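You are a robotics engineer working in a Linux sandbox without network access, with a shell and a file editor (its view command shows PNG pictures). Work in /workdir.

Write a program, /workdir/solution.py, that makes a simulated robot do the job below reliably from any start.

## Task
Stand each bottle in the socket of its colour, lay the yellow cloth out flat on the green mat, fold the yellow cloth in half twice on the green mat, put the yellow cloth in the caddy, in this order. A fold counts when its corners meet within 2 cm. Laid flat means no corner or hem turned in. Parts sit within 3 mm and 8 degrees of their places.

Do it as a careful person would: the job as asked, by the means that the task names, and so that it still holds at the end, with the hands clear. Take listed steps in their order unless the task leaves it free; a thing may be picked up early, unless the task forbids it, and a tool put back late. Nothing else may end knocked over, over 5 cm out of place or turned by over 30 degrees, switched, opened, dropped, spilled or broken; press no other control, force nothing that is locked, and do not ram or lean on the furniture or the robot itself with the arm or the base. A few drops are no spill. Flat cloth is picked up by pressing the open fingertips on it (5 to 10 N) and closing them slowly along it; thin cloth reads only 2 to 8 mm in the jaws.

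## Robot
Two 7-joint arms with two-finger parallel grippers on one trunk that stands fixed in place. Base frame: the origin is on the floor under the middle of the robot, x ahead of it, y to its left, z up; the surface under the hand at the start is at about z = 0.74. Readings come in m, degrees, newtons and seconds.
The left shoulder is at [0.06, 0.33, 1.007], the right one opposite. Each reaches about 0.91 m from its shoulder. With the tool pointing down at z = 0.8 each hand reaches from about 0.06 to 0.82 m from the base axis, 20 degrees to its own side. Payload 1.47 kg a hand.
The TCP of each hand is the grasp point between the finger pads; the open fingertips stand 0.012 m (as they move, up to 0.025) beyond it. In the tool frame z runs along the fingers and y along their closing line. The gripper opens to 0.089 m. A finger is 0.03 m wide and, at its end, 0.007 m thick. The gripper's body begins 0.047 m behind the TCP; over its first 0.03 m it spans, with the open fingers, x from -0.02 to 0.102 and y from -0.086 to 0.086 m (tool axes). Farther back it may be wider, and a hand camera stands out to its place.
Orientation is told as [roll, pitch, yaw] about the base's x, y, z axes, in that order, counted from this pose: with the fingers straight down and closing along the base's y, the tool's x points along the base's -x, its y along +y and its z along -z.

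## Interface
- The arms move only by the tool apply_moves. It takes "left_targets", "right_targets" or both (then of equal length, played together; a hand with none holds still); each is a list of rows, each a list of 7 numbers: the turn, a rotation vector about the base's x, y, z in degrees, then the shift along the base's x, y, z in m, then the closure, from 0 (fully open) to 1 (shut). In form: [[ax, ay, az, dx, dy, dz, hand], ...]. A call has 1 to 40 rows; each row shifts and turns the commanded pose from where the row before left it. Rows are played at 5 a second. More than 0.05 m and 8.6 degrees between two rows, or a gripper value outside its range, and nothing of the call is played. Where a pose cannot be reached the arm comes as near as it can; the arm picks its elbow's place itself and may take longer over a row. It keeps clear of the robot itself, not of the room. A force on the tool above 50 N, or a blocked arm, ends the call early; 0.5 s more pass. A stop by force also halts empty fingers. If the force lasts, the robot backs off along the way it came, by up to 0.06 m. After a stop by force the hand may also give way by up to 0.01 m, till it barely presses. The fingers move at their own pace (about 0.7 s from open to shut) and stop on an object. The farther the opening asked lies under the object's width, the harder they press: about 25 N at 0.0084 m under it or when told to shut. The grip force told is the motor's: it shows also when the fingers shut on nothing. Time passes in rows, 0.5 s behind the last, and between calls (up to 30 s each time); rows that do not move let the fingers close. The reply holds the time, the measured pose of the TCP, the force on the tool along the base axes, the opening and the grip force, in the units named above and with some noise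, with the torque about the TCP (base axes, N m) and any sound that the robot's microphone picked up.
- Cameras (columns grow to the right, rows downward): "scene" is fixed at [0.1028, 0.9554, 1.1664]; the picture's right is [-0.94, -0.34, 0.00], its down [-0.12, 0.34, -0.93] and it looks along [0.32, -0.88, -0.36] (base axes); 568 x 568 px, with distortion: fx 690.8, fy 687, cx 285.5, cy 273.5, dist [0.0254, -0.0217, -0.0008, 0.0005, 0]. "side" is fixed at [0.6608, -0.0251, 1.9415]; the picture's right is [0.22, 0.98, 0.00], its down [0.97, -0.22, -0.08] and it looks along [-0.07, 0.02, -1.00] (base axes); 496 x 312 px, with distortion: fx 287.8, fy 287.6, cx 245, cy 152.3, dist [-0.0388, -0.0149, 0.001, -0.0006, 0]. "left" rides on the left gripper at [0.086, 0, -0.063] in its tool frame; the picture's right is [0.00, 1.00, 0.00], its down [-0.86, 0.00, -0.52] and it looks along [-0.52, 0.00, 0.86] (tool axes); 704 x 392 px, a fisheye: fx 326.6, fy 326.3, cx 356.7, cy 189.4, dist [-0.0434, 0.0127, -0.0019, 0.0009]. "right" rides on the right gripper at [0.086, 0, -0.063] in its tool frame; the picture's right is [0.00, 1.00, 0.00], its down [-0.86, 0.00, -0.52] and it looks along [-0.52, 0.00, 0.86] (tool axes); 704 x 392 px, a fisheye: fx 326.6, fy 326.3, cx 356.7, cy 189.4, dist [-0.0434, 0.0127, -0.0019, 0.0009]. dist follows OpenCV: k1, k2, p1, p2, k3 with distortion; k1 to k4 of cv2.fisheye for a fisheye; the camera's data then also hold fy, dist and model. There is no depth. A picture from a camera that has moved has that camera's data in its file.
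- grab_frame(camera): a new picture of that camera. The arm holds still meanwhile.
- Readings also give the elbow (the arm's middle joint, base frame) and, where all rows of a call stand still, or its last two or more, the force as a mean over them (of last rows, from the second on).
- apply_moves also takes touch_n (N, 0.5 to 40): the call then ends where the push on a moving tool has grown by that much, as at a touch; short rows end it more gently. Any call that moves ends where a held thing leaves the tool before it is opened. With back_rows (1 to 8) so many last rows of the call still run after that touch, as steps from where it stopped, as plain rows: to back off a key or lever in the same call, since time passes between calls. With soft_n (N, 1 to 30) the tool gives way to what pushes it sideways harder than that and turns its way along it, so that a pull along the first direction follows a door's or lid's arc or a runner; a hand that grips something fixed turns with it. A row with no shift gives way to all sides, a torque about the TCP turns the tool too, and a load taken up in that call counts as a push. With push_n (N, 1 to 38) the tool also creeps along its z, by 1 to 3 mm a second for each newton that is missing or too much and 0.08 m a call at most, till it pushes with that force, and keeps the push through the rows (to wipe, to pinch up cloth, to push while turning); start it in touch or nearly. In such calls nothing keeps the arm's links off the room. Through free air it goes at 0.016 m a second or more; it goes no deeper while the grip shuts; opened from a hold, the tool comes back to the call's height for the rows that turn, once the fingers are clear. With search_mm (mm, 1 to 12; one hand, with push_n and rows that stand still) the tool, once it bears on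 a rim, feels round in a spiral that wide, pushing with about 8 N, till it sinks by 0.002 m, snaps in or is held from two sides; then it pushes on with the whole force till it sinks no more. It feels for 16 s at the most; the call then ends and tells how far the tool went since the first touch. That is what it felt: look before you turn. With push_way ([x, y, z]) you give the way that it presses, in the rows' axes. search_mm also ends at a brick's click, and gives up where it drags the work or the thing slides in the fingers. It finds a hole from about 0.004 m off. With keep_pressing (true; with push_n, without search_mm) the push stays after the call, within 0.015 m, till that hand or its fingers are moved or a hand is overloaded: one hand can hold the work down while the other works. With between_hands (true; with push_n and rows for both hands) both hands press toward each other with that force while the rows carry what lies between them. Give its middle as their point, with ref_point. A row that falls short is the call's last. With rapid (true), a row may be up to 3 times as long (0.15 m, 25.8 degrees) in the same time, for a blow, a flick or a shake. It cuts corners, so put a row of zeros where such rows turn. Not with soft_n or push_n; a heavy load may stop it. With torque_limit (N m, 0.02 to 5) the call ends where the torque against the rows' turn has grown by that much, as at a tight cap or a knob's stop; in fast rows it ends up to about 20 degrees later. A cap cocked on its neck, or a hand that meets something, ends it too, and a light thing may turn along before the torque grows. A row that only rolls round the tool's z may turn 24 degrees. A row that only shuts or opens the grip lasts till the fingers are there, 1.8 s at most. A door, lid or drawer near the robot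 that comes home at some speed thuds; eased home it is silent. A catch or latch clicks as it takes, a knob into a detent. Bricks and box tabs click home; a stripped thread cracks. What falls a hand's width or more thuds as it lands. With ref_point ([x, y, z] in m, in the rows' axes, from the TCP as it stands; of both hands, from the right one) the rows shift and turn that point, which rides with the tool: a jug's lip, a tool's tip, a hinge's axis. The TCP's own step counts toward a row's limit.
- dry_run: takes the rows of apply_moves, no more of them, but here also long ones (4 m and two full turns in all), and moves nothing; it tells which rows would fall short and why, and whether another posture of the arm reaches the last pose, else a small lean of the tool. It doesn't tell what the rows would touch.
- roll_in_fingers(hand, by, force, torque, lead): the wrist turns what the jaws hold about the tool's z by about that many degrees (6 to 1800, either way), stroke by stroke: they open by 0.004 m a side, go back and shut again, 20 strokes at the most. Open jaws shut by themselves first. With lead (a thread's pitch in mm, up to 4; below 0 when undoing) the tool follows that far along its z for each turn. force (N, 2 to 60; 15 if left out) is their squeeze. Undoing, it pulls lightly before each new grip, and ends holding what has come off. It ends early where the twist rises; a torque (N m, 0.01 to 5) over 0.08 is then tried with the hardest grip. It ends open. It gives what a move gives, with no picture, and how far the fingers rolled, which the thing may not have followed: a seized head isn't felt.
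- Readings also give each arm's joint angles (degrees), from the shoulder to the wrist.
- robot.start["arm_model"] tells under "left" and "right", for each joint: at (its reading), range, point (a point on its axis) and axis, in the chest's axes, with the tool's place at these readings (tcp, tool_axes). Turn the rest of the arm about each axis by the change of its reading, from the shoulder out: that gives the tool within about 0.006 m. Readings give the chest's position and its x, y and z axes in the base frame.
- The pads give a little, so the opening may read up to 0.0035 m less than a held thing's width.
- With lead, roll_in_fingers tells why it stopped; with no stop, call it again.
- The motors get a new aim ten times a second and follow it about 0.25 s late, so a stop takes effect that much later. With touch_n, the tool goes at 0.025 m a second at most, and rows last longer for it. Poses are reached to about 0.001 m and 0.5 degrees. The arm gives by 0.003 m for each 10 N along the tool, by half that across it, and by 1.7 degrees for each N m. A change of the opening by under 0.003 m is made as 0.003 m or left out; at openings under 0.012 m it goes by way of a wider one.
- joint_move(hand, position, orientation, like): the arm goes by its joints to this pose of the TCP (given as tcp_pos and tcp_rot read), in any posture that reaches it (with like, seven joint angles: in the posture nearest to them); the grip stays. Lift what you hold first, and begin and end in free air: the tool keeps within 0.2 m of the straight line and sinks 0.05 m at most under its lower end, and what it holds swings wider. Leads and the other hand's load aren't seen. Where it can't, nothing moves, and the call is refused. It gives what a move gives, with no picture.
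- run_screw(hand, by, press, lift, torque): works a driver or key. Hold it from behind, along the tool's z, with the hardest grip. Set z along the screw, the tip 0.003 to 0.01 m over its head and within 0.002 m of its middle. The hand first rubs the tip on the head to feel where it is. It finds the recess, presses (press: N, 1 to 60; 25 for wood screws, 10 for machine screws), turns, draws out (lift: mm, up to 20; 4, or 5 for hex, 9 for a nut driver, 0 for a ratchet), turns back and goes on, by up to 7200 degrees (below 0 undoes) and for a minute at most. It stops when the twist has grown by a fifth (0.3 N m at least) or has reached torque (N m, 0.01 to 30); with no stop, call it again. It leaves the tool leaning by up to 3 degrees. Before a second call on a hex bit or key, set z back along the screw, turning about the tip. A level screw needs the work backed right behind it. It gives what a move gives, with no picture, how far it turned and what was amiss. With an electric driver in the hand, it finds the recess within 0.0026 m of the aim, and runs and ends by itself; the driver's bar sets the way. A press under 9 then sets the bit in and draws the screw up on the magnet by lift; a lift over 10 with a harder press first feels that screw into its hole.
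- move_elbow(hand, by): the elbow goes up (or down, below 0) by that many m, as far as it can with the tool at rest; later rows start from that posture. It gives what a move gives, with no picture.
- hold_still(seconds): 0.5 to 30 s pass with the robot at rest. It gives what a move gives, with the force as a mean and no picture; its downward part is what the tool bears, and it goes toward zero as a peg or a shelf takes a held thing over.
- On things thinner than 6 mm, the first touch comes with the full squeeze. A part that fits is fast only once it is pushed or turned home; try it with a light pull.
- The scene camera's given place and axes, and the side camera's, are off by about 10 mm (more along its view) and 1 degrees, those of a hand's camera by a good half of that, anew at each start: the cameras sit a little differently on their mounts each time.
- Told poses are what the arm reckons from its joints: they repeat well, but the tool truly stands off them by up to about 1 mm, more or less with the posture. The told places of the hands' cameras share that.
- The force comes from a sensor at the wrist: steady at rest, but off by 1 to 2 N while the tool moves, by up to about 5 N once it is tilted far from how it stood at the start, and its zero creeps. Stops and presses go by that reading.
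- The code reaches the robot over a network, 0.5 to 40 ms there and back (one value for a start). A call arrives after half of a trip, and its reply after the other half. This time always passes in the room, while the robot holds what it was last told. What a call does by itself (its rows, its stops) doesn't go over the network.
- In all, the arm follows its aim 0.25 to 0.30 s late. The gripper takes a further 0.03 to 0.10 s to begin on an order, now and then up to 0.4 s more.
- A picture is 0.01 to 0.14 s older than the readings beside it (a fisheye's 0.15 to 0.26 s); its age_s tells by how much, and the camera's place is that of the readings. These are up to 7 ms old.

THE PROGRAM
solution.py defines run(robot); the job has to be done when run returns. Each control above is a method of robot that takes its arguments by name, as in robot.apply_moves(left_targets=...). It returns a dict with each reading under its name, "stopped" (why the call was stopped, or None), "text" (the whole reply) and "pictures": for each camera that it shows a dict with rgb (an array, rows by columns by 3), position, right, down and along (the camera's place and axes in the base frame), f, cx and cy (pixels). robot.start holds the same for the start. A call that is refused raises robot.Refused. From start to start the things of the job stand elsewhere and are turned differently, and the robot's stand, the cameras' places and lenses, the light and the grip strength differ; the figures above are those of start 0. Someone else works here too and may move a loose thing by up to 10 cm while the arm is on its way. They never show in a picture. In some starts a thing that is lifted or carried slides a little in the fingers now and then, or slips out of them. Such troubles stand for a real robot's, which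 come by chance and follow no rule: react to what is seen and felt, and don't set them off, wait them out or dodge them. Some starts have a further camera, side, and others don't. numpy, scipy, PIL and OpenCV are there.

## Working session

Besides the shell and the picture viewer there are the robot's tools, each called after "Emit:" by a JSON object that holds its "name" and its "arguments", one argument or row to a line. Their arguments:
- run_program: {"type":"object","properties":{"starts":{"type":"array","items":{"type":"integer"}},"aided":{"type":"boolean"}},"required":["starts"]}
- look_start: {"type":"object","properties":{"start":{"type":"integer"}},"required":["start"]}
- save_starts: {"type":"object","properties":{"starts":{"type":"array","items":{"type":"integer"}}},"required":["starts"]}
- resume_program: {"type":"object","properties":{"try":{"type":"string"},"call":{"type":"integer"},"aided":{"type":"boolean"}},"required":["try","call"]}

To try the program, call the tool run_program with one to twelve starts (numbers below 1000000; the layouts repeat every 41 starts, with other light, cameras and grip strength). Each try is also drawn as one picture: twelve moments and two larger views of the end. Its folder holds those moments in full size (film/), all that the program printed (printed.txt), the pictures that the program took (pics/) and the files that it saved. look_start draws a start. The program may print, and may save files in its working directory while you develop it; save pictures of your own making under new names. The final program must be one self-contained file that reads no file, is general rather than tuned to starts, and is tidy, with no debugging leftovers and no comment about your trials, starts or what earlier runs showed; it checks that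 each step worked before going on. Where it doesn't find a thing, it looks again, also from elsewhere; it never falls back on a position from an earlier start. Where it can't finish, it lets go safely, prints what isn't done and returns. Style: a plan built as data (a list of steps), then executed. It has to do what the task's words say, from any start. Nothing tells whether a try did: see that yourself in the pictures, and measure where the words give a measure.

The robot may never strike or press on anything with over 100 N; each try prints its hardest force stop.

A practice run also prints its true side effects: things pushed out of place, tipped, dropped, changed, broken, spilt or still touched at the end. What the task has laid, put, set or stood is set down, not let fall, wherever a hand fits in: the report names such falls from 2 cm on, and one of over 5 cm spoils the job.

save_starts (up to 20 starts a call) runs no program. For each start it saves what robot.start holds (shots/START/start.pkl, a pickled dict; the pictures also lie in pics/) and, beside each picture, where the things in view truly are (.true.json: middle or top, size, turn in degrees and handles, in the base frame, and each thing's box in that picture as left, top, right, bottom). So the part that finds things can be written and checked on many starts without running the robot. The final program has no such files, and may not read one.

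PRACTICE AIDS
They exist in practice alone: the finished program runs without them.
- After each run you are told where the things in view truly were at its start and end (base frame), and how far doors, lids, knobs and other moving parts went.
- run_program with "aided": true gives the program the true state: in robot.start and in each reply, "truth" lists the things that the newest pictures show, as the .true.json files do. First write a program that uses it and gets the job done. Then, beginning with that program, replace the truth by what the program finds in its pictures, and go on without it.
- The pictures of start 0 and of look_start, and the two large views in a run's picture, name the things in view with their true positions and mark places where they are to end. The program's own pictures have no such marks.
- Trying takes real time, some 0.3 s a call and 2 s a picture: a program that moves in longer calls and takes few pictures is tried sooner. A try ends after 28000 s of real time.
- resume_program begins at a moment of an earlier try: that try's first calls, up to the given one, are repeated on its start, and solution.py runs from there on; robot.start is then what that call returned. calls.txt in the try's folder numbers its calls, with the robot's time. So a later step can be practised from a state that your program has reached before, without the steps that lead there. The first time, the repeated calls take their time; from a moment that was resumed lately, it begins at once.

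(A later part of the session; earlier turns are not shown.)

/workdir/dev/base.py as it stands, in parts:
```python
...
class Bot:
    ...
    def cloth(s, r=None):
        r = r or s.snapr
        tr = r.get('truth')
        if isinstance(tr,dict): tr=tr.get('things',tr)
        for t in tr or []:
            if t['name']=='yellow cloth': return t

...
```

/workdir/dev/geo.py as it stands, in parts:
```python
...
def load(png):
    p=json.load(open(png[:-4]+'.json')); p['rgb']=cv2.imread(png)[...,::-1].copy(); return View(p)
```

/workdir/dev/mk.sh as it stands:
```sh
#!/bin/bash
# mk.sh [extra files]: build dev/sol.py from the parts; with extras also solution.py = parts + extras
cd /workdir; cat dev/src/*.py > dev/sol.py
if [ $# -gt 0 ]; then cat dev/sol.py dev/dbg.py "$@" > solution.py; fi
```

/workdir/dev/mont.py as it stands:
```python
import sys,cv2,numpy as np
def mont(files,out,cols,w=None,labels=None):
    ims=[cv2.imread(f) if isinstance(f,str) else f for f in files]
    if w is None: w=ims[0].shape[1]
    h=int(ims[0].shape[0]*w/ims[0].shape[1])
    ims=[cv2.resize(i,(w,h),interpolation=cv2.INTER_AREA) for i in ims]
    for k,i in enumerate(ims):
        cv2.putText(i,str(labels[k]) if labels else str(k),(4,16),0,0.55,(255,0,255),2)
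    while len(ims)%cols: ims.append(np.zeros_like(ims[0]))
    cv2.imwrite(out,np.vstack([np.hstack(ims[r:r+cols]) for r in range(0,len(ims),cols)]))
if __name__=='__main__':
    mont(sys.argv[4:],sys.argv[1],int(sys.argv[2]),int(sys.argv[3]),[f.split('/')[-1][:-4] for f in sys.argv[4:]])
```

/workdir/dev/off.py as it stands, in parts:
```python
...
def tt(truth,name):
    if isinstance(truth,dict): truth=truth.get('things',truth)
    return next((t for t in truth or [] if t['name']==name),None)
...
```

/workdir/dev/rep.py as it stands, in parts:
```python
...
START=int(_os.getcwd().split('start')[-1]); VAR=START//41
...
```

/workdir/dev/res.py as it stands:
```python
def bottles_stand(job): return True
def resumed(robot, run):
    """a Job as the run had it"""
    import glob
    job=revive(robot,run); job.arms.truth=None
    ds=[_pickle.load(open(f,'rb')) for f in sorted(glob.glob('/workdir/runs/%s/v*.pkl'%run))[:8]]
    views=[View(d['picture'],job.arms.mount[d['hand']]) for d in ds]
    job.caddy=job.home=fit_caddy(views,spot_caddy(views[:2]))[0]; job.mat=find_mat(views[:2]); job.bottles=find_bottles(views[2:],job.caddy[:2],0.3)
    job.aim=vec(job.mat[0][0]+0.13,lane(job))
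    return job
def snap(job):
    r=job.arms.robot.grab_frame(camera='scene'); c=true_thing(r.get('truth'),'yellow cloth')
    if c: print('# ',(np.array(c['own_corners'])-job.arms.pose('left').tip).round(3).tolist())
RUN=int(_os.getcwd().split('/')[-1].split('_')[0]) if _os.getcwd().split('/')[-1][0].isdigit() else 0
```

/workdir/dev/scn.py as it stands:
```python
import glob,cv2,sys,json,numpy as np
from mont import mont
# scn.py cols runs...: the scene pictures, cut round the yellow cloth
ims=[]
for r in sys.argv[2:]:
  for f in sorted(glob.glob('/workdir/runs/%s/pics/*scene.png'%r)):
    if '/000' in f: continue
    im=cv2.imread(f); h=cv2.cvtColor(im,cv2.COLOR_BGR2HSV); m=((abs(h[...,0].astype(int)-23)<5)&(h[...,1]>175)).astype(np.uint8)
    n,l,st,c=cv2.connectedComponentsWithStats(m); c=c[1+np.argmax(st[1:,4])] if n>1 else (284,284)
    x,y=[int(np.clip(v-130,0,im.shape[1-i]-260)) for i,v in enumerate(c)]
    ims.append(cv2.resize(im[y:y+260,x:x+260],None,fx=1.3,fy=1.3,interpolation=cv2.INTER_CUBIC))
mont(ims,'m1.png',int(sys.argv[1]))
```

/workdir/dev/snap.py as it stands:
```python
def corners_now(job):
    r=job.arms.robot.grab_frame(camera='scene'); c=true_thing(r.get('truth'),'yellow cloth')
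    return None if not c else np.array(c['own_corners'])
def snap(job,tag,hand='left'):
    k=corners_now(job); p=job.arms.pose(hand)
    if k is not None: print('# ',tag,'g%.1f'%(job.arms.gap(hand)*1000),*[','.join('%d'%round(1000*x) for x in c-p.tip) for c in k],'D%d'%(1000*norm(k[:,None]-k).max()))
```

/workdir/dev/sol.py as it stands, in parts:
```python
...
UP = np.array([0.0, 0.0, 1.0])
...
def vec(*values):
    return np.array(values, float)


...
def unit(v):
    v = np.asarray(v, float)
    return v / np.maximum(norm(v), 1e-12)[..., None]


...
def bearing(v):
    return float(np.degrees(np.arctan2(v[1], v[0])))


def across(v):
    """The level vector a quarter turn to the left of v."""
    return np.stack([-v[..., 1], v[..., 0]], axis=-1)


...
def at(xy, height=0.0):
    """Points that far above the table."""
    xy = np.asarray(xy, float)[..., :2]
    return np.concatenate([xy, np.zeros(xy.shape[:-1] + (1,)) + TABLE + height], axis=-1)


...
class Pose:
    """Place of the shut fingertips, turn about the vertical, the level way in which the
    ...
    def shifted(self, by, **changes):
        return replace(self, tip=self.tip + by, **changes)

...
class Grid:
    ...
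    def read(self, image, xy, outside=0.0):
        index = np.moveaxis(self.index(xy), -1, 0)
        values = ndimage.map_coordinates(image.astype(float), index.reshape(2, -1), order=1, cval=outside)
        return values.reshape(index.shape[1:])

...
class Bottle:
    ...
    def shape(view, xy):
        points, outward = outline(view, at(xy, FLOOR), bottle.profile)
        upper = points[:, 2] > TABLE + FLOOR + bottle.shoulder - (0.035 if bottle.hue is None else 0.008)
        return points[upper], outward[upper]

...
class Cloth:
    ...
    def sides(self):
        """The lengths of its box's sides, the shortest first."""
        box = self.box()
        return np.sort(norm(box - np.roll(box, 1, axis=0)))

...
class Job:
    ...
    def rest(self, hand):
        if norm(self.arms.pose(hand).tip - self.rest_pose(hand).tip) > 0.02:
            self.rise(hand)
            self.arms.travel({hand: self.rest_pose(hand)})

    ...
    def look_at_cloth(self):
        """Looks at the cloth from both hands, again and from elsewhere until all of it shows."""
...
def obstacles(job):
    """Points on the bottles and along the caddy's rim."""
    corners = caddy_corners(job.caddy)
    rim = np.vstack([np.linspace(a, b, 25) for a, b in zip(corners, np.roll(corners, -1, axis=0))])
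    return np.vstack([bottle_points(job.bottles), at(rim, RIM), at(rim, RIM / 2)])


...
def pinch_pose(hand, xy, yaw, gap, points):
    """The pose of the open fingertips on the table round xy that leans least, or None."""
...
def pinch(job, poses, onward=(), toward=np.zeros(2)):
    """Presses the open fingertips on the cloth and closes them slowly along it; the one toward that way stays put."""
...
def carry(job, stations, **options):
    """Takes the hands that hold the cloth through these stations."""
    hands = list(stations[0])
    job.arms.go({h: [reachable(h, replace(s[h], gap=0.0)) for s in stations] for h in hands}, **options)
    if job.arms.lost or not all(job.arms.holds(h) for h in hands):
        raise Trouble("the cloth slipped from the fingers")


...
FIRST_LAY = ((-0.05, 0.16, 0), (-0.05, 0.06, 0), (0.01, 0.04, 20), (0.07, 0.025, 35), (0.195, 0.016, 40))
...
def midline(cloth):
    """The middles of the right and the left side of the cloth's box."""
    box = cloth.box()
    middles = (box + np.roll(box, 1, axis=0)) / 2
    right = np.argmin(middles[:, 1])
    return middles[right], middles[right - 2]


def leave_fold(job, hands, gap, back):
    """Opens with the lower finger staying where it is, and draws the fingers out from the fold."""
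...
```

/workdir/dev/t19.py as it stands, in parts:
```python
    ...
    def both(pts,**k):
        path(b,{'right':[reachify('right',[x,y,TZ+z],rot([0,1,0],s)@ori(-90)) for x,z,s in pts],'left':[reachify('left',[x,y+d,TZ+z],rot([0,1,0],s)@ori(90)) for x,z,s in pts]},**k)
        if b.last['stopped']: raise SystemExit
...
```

```bash
cd /workdir/dev; cat > both.py <<'EOF'
import glob,cv2,sys,os,numpy as np
from mont import mont
# both.py run [first]: scene crops on top, left-hand pictures below
os.system('python3 scn.py 6 '+sys.argv[1]); a=cv2.imread('m1.png')
fs=sorted(glob.glob('/workdir/runs/%s/pics/*left.png'%sys.argv[1]))[1:5]
b=np.hstack([cv2.resize(cv2.imread(f)[60:392,156:556],None,fx=1.2,fy=1.2,interpolation=cv2.INTER_CUBIC) for f in fs])
w=max(a.shape[1],b.shape[1]); P=lambda x:np.pad(x,((0,0),(0,w-x.shape[1]),(0,0)))
cv2.imwrite('m1.png',np.vstack([P(a),P(b)]))
EOF
python3 both.py 078_start44; grep -v tuck ../runs/078_start44/log.txt | cut -c1-130 | sed -n 5,12p
```

```text
   . n9 t153.7 r2 l[0.3779, 0.1773, 0.8853] y180 l[-0.0, 2.0] F[-0.1, 0.1, -0.1] g62.2 b[0.16 1.24] p[0.16 1.24] 
   . n4 t156.0 r1 l[0.3785, 0.1773, 0.7551] y180 l[-0.0, 2.0] F[0.1, 0.0, -0.4] g62.2 b[0.23 1.3 ] p[0.23 1.3 ] 
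   . n3 t157.2 r1 l[0.3802, 0.177, 0.7443] y180 l[0.0, 2.0] F[-0.1, 0.0, 0.0] g62.2 b[0.24 1.3 ] p[0.24 1.3 ] 
   . n3 t158.4 r3 l[0.3801, 0.1766, 0.7361] y180 l[-0.0, 2.0] F[-4.9, 0.8, 14.2] g63.6 b[0.25 1.3 ] p[0.24 1.3 ] 
# M [0.15, 0.04, -0.01] [-4.9, 0.8, 14.2] arm 9
   . n13 t161.9 r12 l[0.3826, 0.2041, 0.7412] y180 l[0.0, 6.0] F[-1.1, -5.4, 11.1] g10.7 b[0.24 1.3 ] p[0.24 1.3 ] 
#  shut g10.7 -52,-49,0 -79,252,8 -80,259,8 -56,-40,0 D309
   . n26 t167.8 r21 l[0.3748, 0.419, 0.7477] y180 l[-0.0, -45.0] F[0.0, 0.6, 0.6] g3.0 b[0.34 1.26] p[0.34 1.26] 
```

View /workdir/dev/m1.png

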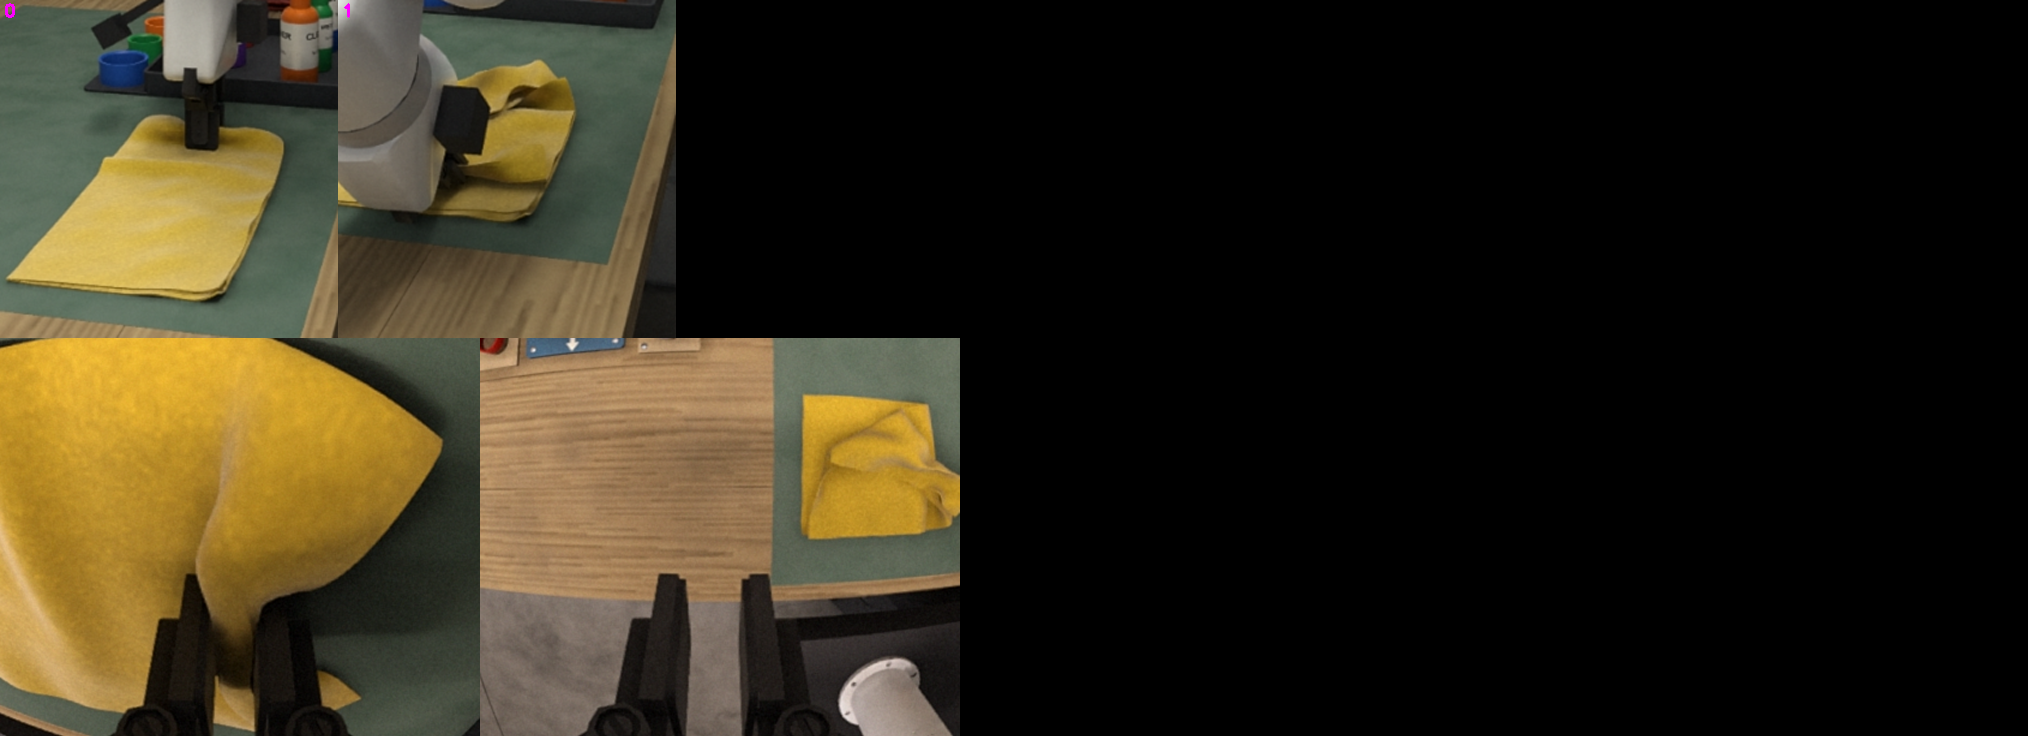

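```bash
cd /workdir/dev; ls ../runs | grep -E "^06[56]"; grep '^#' ../runs/066*/log.txt | cut -c1-150; python3 - <<'EOF'
import glob,cv2,numpy as np
from mont import mont
r=glob.glob('/workdir/runs/066*')[0]
fs=sorted(glob.glob(r+'/pics/*left.png')); print([f[-12:] for f in fs])
mont([cv2.resize(cv2.imread(f)[120:392,206:506],None,fx=1.6,fy=1.6,interpolation=cv2.INTER_CUBIC) for f in fs[1::2]],'m2.png',4)
import os; os.system('python3 scn.py 5 '+r.split('/')[-1]); a=cv2.imread('m1.png'); b=cv2.imread('m2.png')
w=max(a.shape[1],b.shape[1]); P=lambda x:np.pad(x,((0,0),(0,w-x.shape[1]),(0,0)))
cv2.imwrite('m1.png',np.vstack([P(a),P(b)]))
EOF
```

```text
065_start83
066_start83
# look 2 start A0.28 |0.28 z 12 1 1 5 t206
# [0.349  0.3757] [-0.9926  0.1218]
#  pressed g56.8 -18,11,12 -17,-5,1 -20,-10,1 -22,1,5 D23
#  shut g4.5 -8,12,30 -2,-7,-2 -4,-13,4 -3,-1,3 D37
#  lifted g4.5 3,12,32 -3,-7,-1 -3,-13,6 -2,-1,5 D38
#  hang g4.5 2,11,31 -3,-7,-1 -3,-13,5 -2,-1,4 D37
#  laid g4.5 -5,13,31 -2,-8,-1 -4,-13,6 -3,-2,4 D38
# look 5 stow A0.27 box 156 161 165 167 f12 |0.27 z 20 1 9 8 d 29 xy 22 t240
# [0.3362 0.3747] [-0.9885  0.1514]
#  pressed g45.2 -10,15,23 1,-3,-1 -16,-7,8 -14,3,7 D31
#  shut g4.7 -6,16,25 -2,-3,-3 -4,-10,2 -2,1,-1 D34
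#  lifted g4.5 3,15,25 -2,-3,-4 -2,-10,2 -2,2,-1 D33
#  hang g4.5 4,15,26 -2,-2,-3 -2,-9,3 -1,2,0 D34
#  laid g4.5 -2,17,25 -1,-2,-4 -3,-9,3 -1,2,-1 D34
# look 8 stow A0.28 box 157 160 165 169 f13 |0.27 z 30 1 15 11 d 34 xy 24 t270
['133_left.png', '146_left.png', '156_left.png', '169_left.png', '179_left.png']
```

View /workdir/dev/m1.png

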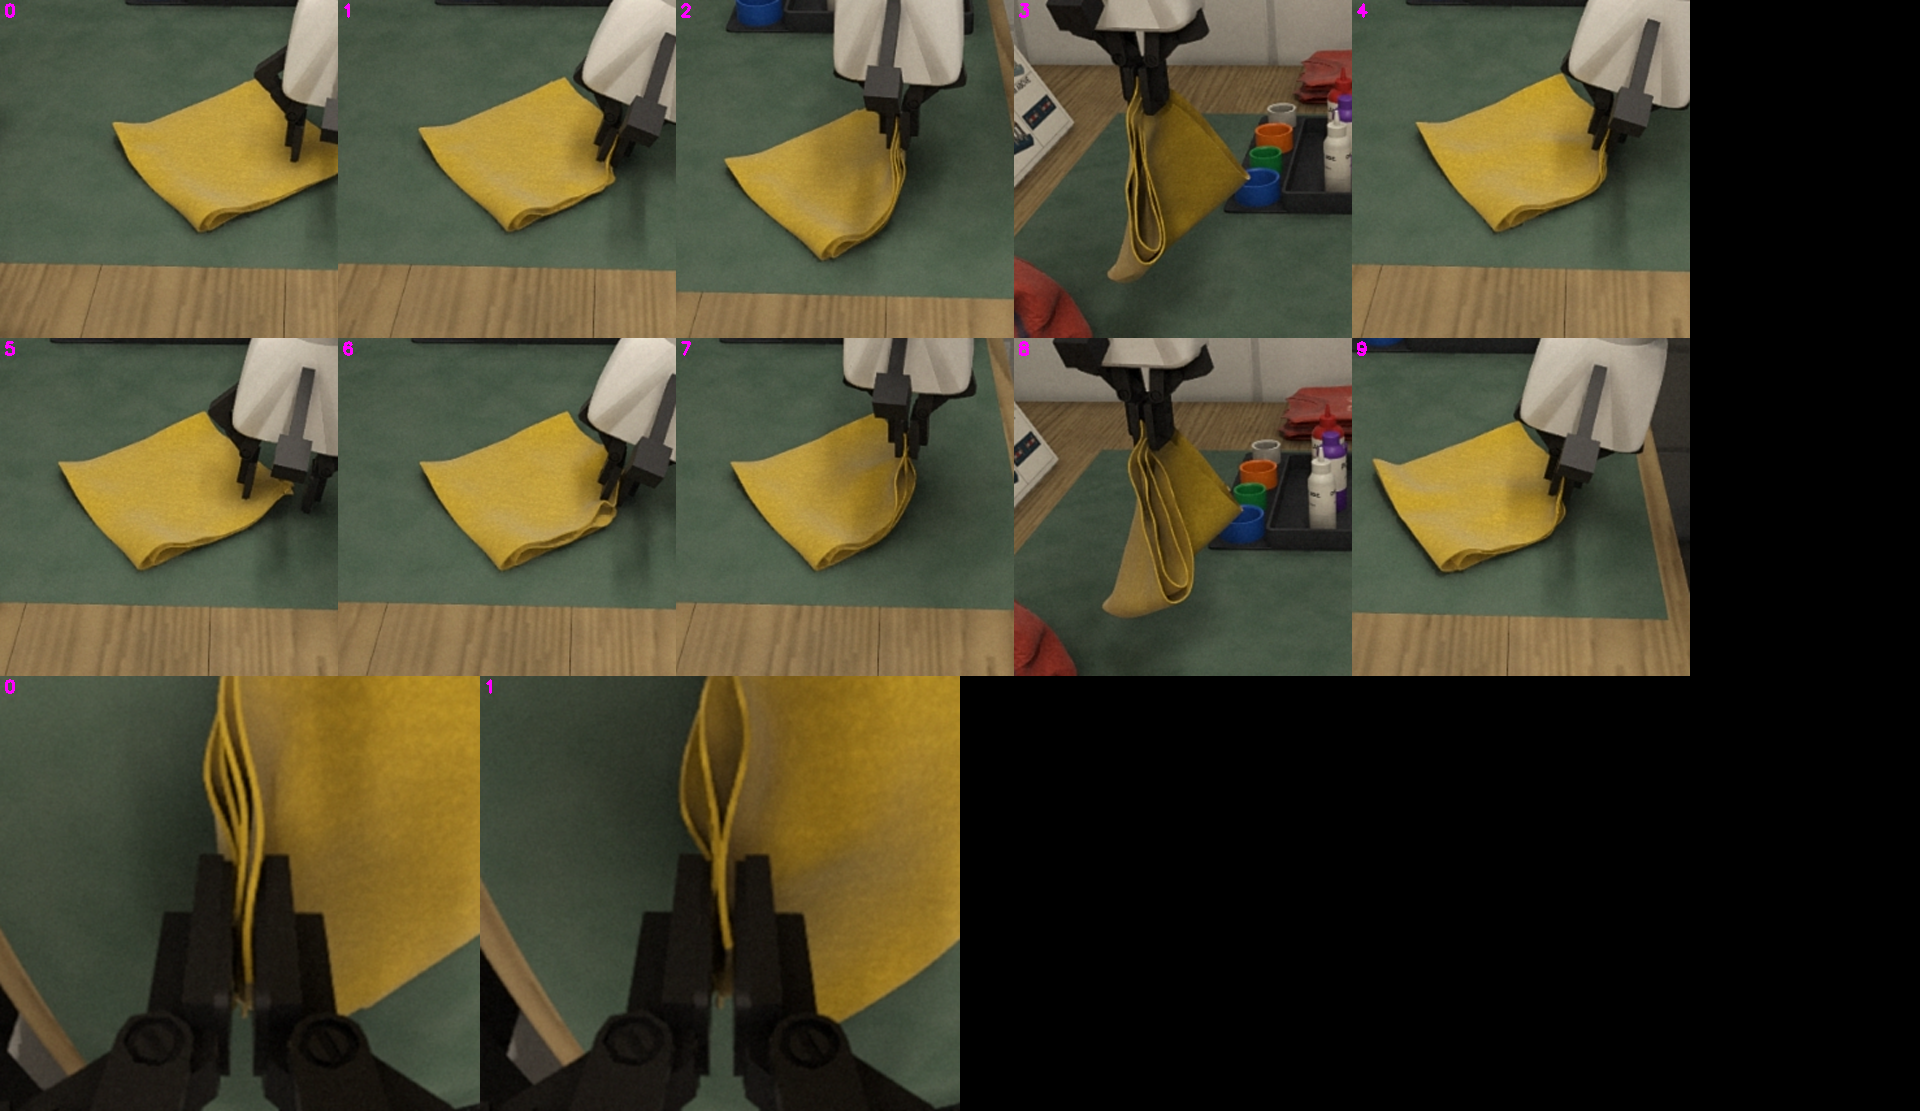

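```bash
cd /workdir; python3 - <<'EOF'
import glob,re
for f in sorted(glob.glob('runs/0[3-6]*/log.txt')):
    L=open(f).read().split('\n')
    for i,l in enumerate(L):
        if l.startswith('== fold_second'):
            gs=[]; res=''
            for m in L[i+1:i+45]:
                g=re.search(r'\. n(\d+) .* g(\d+\.\d)',m)
                if g and float(g[2])<12.5 and ' r[' not in m: gs.append(g[2])
                if m.startswith('# look') or 'TROUBLE' in m: res=m; break
            print(f.split('/')[1],*gs[:3],'|',res[res.find('box'):res.rfind(' t')])
EOF
grep -h "fold1 gaps" runs/0*/log.txt | head -3; python3 - <<'EOF'
import glob,re
G=[]
for f in sorted(glob.glob('/workdir/runs/0[4-6]*/log.txt')):
    L=open(f).read().split('\n')
    for i,l in enumerate(L):
        if l.startswith('== fold_first'):
            for m in L[i+1:i+25]:
                g=re.findall(r' g(\d+\.\d)',m)
                if len(g)==2 and all(float(x)<12.5 for x in g): G+=g; break
print(sorted(map(float,G)))
EOF
```

```text
044_start1 4.0 4.0 4.0 | box 146 147 156 156 f8 |0.25 z 1 1 1 1 d 55 xy 55
044_start101 8.0 4.4 4.4 | box 151 156 161 165 f7 |0.26 z 6 1 1 1 d 71 xy 71
044_start19 7.1 4.4 4.0 | box 154 155 157 161 f12 |0.26 z 4 1 1 6 d 26 xy 26
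044_start3 4.4 4.4 4.4 | box 148 153 154 166 f8 |0.25 z 3 1 4 14 d 49 xy 49
044_start44 8.1 4.1 4.1 | box 147 155 157 167 f8 |0.25 z 1 3 17 4 d 64 xy 63
044_start85 7.7 3.8 3.8 | box 154 160 161 161 f10 |0.26 z 5 1 2 5 d 20 xy 20
045_start101 7.6 4.0 3.6 | box 153 161 161 162 f7 |0.26 z 11 1 1 9 d 23 xy 21
045_start42 4.0 4.0 4.0 | box 154 163 163 170 f9 |0.28 z 20 1 2 16 d 24 xy 19
045_start44 7.8 4.4 4.1 | box 152 161 163 168 f9 |0.27 z 13 1 1 9 d 23 xy 20
045_start50 10.1 9.7 9.7 | box 144 159 177 202 f34 |0.28 z 6 1 1 1 d 203 xy 203
045_start60 7.6 4.0 3.6 | box 156 158 165 171 f8 |0.27 z 16 1 1 11 d 20 xy 14
045_start83 4.5 4.5 4.0 | box 148 157 176 188 f19 |0.28 z 4 1 1 4 d 40 xy 40
045_start85 4.5 4.5 3.8 | box 154 159 164 164 f12 |0.26 z 11 10 1 29 d 32 xy 18
045_start9 7.5 4.1 3.5 | box 157 159 161 167 f9 |0.26 z 10 12 10 1 d 22 xy 22
045_start91 4.0 4.0 4.0 | box 156 162 163 168 f6 |0.26 z 9 9 6 1 d 18 xy 16
055_start101 6.1 5.5 5.1 | box 156 157 162 163 f11 |0.27 z 22 1 1 12 d 28 xy 19
055_start107 7.1 6.9 6.0 | box 157 157 159 160 f7 |0.26 z 16 1 3 5 d 16 xy 9
055_start109 6.3 6.0 5.7 | box 154 159 163 164 f12 |0.26 z 9 12 1 1 d 107 xy 107
055_start114 4.3 4.3 4.0 | box 147 155 161 161 f14 |0.25 z 3 1 1 4 d 147 xy 147
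055_start115 6.8 6.5 6.0 | box 156 156 164 166 f11 |0.27 z 1 15 6 9 d 17 xy 15
055_start116 4.4 4.4 4.1 | box 144 168 186 206 f47 |0.30 z 2 1 9 1 d 103 xy 103
055_start117 | 
055_start117 4.3 4.3 4.0 | box 159 159 164 168 f10 |0.27 z 9 7 2 1 d 16 xy 16
055_start118 5.9 5.0 4.3 | box 157 161 172 184 f10 |0.30 z 2 7 8 1 d 47 xy 47
055_start119 6.4 6.4 3.9 | box 156 159 160 161 f8 |0.27 z 19 1 1 2 d 20 xy 12
064_start121 6.0 4.0 3.6 | box 153 153 166 170 f16 |0.28 z 1 6 1 8 d 31 xy 31
064_start122 7.4 7.0 3.9 | box 155 156 166 169 f12 |0.27 z 4 1 7 1 d 21 xy 21
064_start123 6.4 6.0 5.6 | box 157 158 164 168 f10 |0.27 z 1 21 19 2 d 24 xy 16
064_start124 6.8 4.0 4.0 | box 155 165 175 201 f34 |0.31 z 4 2 1 1 d 69 xy 69
064_start125 5.9 4.8 4.5 | box 157 158 162 183 f24 |0.28 z 5 1 2 1 d 45 xy 45
064_start126 6.7 6.4 3.8 | box 153 156 162 171 f15 |0.27 z 17 5 1 12 d 28 xy 25
064_start127 6.7 6.5 5.6 | box 153 160 164 167 f13 |0.27 z 15 1 2 12 d 24 xy 20
064_start128 4.3 2.4 2.4 | box 145 151 165 190 f27 |0.27 z 2 3 1 14 d 55 xy 54
064_start128 4.1 4.1 4.1 | box 153 155 169 171 f18 |0.28 z 2 10 1 8 d 29 xy 29
# fold1 gaps 0.0024 0.0044
# fold1 gaps 0.0032 0.004
# fold1 gaps 0.0024 0.0044
[2.2, 2.3, 2.3, 2.3, 2.3, 2.3, 2.3, 2.3, 2.3, 2.4, 2.4, 2.4, 2.4, 2.4, 2.4, 2.4, 2.4, 2.4, 2.4, 2.4, 2.4, 2.4, 2.4, 2.4, 2.5, 2.5, 2.5, 2.5, 2.5, 2.5, 2.6, 2.6, 2.6, 2.6, 2.6, 2.9, 3.2, 3.2, 3.2, 3.2, 3.2, 3.5, 3.5, 3.6, 3.6, 3.6, 3.6, 4.0, 4.0, 4.0, 4.3, 4.4, 4.4, 4.4, 4.4, 4.5, 4.5, 4.5, 4.7, 4.7, 4.7, 4.8, 4.8, 4.8, 4.8, 4.8, 4.8, 4.8, 4.8, 5.3, 11.5, 11.6]
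```

```bash
cd /workdir/dev; cat off.py | head -40; python3 - <<'EOF'
from off import *
for r in sorted(glob.glob('/workdir/runs/045_*')):
    L=[l for l in open(r+'/log.txt') if l.startswith('# look')]
    for i,l in enumerate(L):
        if 'fold_second' in l:
            out=[]
            for m in (L[i-1],l):
                n=int(m.split()[2].rstrip('+')); d=pickle.load(open(r+'/v%03d.pkl'%n,'rb')); t=tt(d['truth'],'yellow cloth'); k=np.array(t['own_corners'])
                out.append(' '.join('%d,%d,%d'%tuple(np.round(1000*(c-(*t['middle'][:2],0.74)))) if 'middle' in t else str(c) for c in k))
            print(r[-9:],' -> '.join(out)); break
EOF
grep -n "^DRAG\|^SECOND_LAY\|^def fold_second" -A12 ../runs/045_start83/solution.py | sed -n 1,40p | cut -c1-170
```

```text
import sys,json,glob,pickle,time; sys.path.insert(0,'/workdir/dev')
from sol import *
from mont import mont
NAMES={'bike wash bottle':'blue','wet lube bottle':'green','chain cleaner bottle':'orange','dry lube bottle':'white','frame polish bottle':'purple','tyre sealant bottle':'red'}
def loadv(png,mount=None):
    p=json.load(open(png[:-4]+'.json')); p['rgb']=cv2.imread(png)[...,::-1].copy(); return View(p,np.zeros(6) if mount is None else mount)
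def draw(view,pts,im=None,col=(0,255,255),s=2):
    if im is None: im=cv2.resize(view.rgb[...,::-1],None,fx=s,fy=s,interpolation=cv2.INTER_CUBIC)
    for p in view.project(pts): cv2.circle(im,tuple(int(round(v)) for v in (p+0.5)*s-0.5),1,col,-1)
    return im
np.set_printoptions(suppress=True,precision=4,linewidth=200)
def loadrun(r,fresh=False):
    M={h:np.zeros(6) for h in HANDS}; vs=[]
    for f in sorted(glob.glob('/workdir/runs/%s/v*.pkl'%r)):
        d=pickle.load(open(f,'rb')); v=View(d['picture'],M[d['hand']] if fresh else d['mount']); v.truth=d['truth']; v.hand=d['hand']; v.state=d['state']; v.t=d['t']; v.name=f[-7:-4]; vs.append(v)
    return vs,M
def tt(truth,name):
    if isinstance(truth,dict): truth=truth.get('things',truth)
    return next((t for t in truth or [] if t['name']==name),None)
def mat_of(views):
    m=np.array(next(tt(v.truth,'green mat') for v in views if tt(v.truth,'green mat'))['top'][:2]); return m-(0.267,0.372),m+(0.25,0.373)
def cloth_pic(views,c=None,truth=None,half=0.2,cell=0.0016,mid=None,box=False,marks=()):
    c=c or Cloth(views,mat_of(views))
    mid=c.middle if mid is None else np.array(mid)
    g=Grid(mid-half,mid+half,cell)
    im=np.zeros(g.shape+(3,),np.uint8)
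    for v in views[::-1]:
        px=v.project(at(g.xy,0.002)); ok=v.clear(px) if v is not views[-1] else v.inside(px)
        im[ok]=sample(v.rgb,px).astype(np.uint8)[ok][...,::-1]
    P=lambda p:tuple(int(round(x)) for x in g.index(p)[::-1])
    cv2.polylines(im,[np.array([P(p) for p in c.outline])],True,(255,255,255))
    if box: cv2.polylines(im,[np.array([P(p) for p in c.box()])],True,(255,0,255))
    else:
        for k in c.corners():
            cv2.line(im,P(k.place),P(k.place+0.025*k.inward),(0,0,0),1); cv2.putText(im,'%.1f'%k.promise,P(k.place-0.02*k.inward+vec(0.005,-0.015)),0,0.4,(255,255,255))
    if truth:
        for n,p in enumerate(truth['own_corners']):
            cv2.circle(im,P(np.array(p)),2,(255,0,0) if p[2]<0.745 else (0,0,255),-1); cv2.putText(im,str(n),P(np.array(p)),0,0.35,(255,0,0))
    for p in marks: cv2.drawMarker(im,P(p),(0,0,255),1,8)
    return im
_start101 [0.299 0.052 0.747] [0.307 0.364 0.757] [0.301 0.371 0.749] [0.3   0.056 0.741] -> [0.305 0.353 0.751] [0.3   0.333 0.741] [0.301 0.346 0.741] [0.3   0.343 0.749]
5_start42 [0.353 0.154 0.756] [0.356 0.464 0.749] [0.354 0.465 0.749] [0.356 0.16  0.75 ] -> [0.355 0.45  0.76 ] [0.349 0.436 0.741] [0.349 0.439 0.742] [0.349 0.432 0.756]
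5_start44 [0.302 0.15  0.748] [0.303 0.463 0.749] [0.302 0.469 0.749] [0.301 0.16  0.741] -> [0.304 0.457 0.753] [0.302 0.437 0.741] [0.3   0.446 0.741] [0.3   0.445 0.749]
5_start50 [0.352 0.155 0.748] [0.352 0.16  0.741] [0.348 0.473 0.741] [0.349 0.464 0.746] -> [0.361 0.473 0.746] [0.446 0.313 0.741] [0.506 0.331 0.741] [0.345 0.401 0.741]
5_start60 [0.3   0.051 0.751] [0.301 0.366 0.751] [0.298 0.372 0.742] [0.3   0.056 0.744] -> [0.304 0.35  0.756] [0.306 0.342 0.741] [0.295 0.341 0.741] [0.297 0.338 0.751]
5_start83 [0.347 0.153 0.748] [0.352 0.465 0.748] [0.35  0.469 0.749] [0.348 0.157 0.741] -> [0.355 0.454 0.744] [0.352 0.414 0.741] [0.339 0.424 0.741] [0.342 0.433 0.744]
5_start85 [0.307 0.154 0.741] [0.298 0.467 0.741] [0.303 0.468 0.745] [0.314 0.165 0.762] -> [0.299 0.443 0.751] [0.297 0.442 0.75 ] [0.31  0.45  0.741] [0.313 0.434 0.769]
45_start9 [0.349 0.465 0.746] [0.352 0.158 0.741] [0.352 0.163 0.751] [0.364 0.473 0.743] -> [0.353 0.446 0.75 ] [0.351 0.44  0.752] [0.368 0.454 0.75 ] [0.355 0.438 0.741]
5_start91 [0.352 0.156 0.746] [0.349 0.158 0.743] [0.351 0.465 0.741] [0.351 0.461 0.748] -> [0.353 0.449 0.749] [0.346 0.443 0.749] [0.347 0.439 0.746] [0.346 0.435 0.741]
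1405:def fold_second(job):
1406-    """Lifts the strip by its middle, turns it and pulls its halves onto the mat together."""
1407-    right, left = midline(job.cloth)
1408-    job.rest("right")
1409-    pose = pinch_pose("left", (left + right) / 2, bearing(left - right) + 90, 0.055, obstacles(job))
1410-    pinch(job, {"left": pose})
1411-    carry(job, [{"left": pose.shifted(LAY[0][1] * UP)}], step=0.02)
1412-    near, y = job.mat[0][0], job.mat[1][1] - 0.13
1413-    job.aim = vec(near + 0.12, y)
1414-    carry(job, [{"left": Pose(at((near + x, y), height), 90.0, vec(-lean, 0))} for x, height, lean in LAY], step=0.02)
1415-    leave_fold(job, ["left"], 0.03, vec(0.035, 0, 0))
1416-
1417-
```

```bash
cd /workdir/dev; cat > w6.py <<'EOF'
def fold2(job,inset,gap=0.056):
    right, left = midline(job.cloth); forward=-across(unit(left-right)); w=job.cloth.sides()[:2].mean()
    job.rest("right")
    pose = pinch_pose("left", (left + right) / 2-(w/2-inset)*forward, bearing(left - right) + 90, gap, obstacles(job))
    near, y = job.mat[0][0], job.mat[1][1] - 0.06-inset
    st=[{"left": Pose(at((near + x, y), height), 90.0, vec(-lean, 0))} for x, height, lean in FIRST_LAY]
    pinch(job, {"left": pose},st); snap(job,'shut')
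    carry(job, [{"left": pose.shifted(0.18 * UP)}], step=0.02,rest=3); snap(job,'up')
    job.aim = vec(near + 0.12, y-0.03)
    carry(job, st[:2], step=0.02,rest=3); snap(job,'dip')
    carry(job, st[2:], step=0.02); snap(job,'laid')
    leave_fold(job, ["left"], 0.03, 0.035); snap(job,'left')
def run(robot):
    job=resumed(robot,'045_start%d'%START); job.look_at_cloth(); LAST[0]='fold_second'
    fold2(job,{79:0.045,80:0.045}.get(RUN,0.033)); job.look_at_cloth()
EOF
./mk.sh dev/rep.py dev/res.py dev/snap.py dev/w6.py
```

```text
(no output)
```

Emit:
{"name": "resume_program", "arguments": {
  "try": "runs/045_start44",
  "call": 68,
  "aided": true
}}

```text
start 44: the program ran to its end; ended at 182 s after 24 calls; force stops 0; side effects: none; picture: runs/079_start44/film.png
truly, at the start (base frame, m): bike wash bottle middle [0.318, -0.117, 0.803], turned -110.0 degrees; wet lube bottle middle [0.31, -0.039, 0.799], turned -97.0 degrees; chain cleaner bottle middle [0.32, 0.035, 0.798], turned -84.0 degrees; dry lube bottle middle [0.422, 0.037, 0.799], turned -70.0 degrees; frame polish bottle middle [0.415, -0.035, 0.794], turned -70.0 degrees; tyre sealant bottle middle [0.424, -0.115, 0.801], turned -70.0 degrees; yellow cloth middle [0.466, 0.319, 0.761], its own corners [[0.502, 0.196, 0.743], [0.498, 0.315, 0.741], [0.348, 0.428, 0.741], [0.551, 0.316, 0.746]], 30% lying open; green mat top [0.51, 0.125, 0.74], turned -90.0 degrees; caddy top [0.375, -0.041, 0.744], turned -90.0 degrees; folded red jersey middle [0.405, -0.375, 0.771], turned -89.0 degrees; folded red jersey middle [0.415, -0.371, 0.75], turned -91.0 degrees; care caddy middle [0.41, -0.075, 0.755], turned -90.0 degrees
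truly, at the end (base frame, m): bike wash bottle middle [0.318, -0.117, 0.803], turned -110.0 degrees; wet lube bottle middle [0.31, -0.039, 0.799], turned -97.0 degrees; chain cleaner bottle middle [0.32, 0.035, 0.798], turned -84.0 degrees; dry lube bottle middle [0.422, 0.037, 0.799], turned -70.0 degrees; frame polish bottle middle [0.415, -0.035, 0.794], turned -70.0 degrees; tyre sealant bottle middle [0.424, -0.115, 0.801], turned -70.0 degrees; yellow cloth middle [0.389, 0.361, 0.752], its own corners [[0.311, 0.472, 0.743], [0.329, 0.459, 0.741], [0.433, 0.447, 0.75], [0.332, 0.213, 0.743]], 36% lying open; green mat top [0.51, 0.125, 0.74], turned -90.0 degrees; caddy top [0.375, -0.041, 0.744], turned -90.0 degrees; new bearing middle [0.538, 0.613, 0.762], turned -90.0 degrees; care caddy middle [0.41, -0.075, 0.755], turned -90.0 degrees; scrap tin middle [0.625, 0.575, 0.754], turned -90.0 degrees
# look 2 start A0.53 |0.53 z 8 9 9 1 t147
#  shut g11.5 -55,-137,7 -49,126,6 -49,135,7 -53,-131,0 D272
#  up g11.5 -46,6,-143 -57,15,-117 -43,134,-167 -47,-132,-165 D266
#  dip g11.1 12,35,-147 30,25,-122 94,57,-51 61,-201,-59 D260
#  laid g11.1 -130,77,-12 -111,66,-14 -10,56,-5 -109,-179,-13 D256
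#  left g30.3 -153,80,-102 -135,67,-104 -31,55,-95 -132,-179,-102 D259
# look 4 fold_second A0.36 box 103 202 239 263 f36 |0.36 z 3 1 10 3 d 260 xy 260 t181
```

Emit:
{"name": "resume_program", "arguments": {
  "try": "runs/045_start83",
  "call": 75,
  "aided": true
}}

```text
start 83: the program ran to its end; ended at 188 s after 26 calls; force stops 0; side effects: none; picture: runs/080_start83/film.png
truly, at the start (base frame, m): bike wash bottle middle [0.368, -0.117, 0.803], turned -110.0 degrees; wet lube bottle middle [0.36, -0.039, 0.799], turned -97.0 degrees; chain cleaner bottle middle [0.37, 0.035, 0.798], turned -84.0 degrees; dry lube bottle middle [0.472, 0.037, 0.799], turned -70.0 degrees; frame polish bottle middle [0.465, -0.035, 0.794], turned -70.0 degrees; tyre sealant bottle middle [0.474, -0.115, 0.801], turned -70.0 degrees; yellow cloth middle [0.503, 0.299, 0.76], its own corners [[0.525, 0.154, 0.741], [0.514, 0.3, 0.741], [0.388, 0.401, 0.741], [0.598, 0.312, 0.741]], 30% lying open; green mat top [0.56, 0.125, 0.74], turned -90.0 degrees; caddy top [0.425, -0.041, 0.744], turned -90.0 degrees; folded red jersey middle [0.455, -0.375, 0.771], turned -89.0 degrees; care caddy middle [0.46, -0.075, 0.755], turned -90.0 degrees; folded red jersey middle [0.465, -0.37, 0.75], turned -91.0 degrees
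truly, at the end (base frame, m): bike wash bottle middle [0.368, -0.117, 0.803], turned -110.0 degrees; wet lube bottle middle [0.36, -0.039, 0.799], turned -97.0 degrees; chain cleaner bottle middle [0.37, 0.035, 0.798], turned -84.0 degrees; dry lube bottle middle [0.472, 0.037, 0.799], turned -70.0 degrees; frame polish bottle middle [0.465, -0.035, 0.794], turned -70.0 degrees; tyre sealant bottle middle [0.474, -0.115, 0.801], turned -70.0 degrees; yellow cloth middle [0.431, 0.36, 0.752], its own corners [[0.353, 0.454, 0.744], [0.375, 0.449, 0.741], [0.479, 0.451, 0.748], [0.367, 0.226, 0.741]], 32% lying open; green mat top [0.56, 0.125, 0.74], turned -90.0 degrees; caddy top [0.425, -0.041, 0.744], turned -90.0 degrees; new bearing middle [0.588, 0.613, 0.762], turned -90.0 degrees; care caddy middle [0.46, -0.075, 0.755], turned -90.0 degrees; scrap tin middle [0.675, 0.575, 0.754], turned -90.0 degrees
# look 2 start A0.53 |0.50 z 8 8 9 1 t152
#  shut g11.5 -55,-136,6 -45,128,6 -46,135,7 -53,-133,-1 D271
#  up g11.5 -45,-1,-142 -54,10,-120 -39,134,-168 -47,-136,-175 D270
#  dip g3.2 -6,33,-147 -2,34,-122 101,58,-51 38,-188,-59 D254
#  laid g3.2 -133,58,-14 -112,53,-15 -15,59,-9 -121,-168,-15 D250
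#  left g30.0 -159,59,-100 -137,54,-103 -33,56,-96 -145,-169,-103 D251
# look 4 fold_second A0.32 box 114 189 201 259 f21 |0.32 z 4 1 8 1 d 251 xy 251 t188
```

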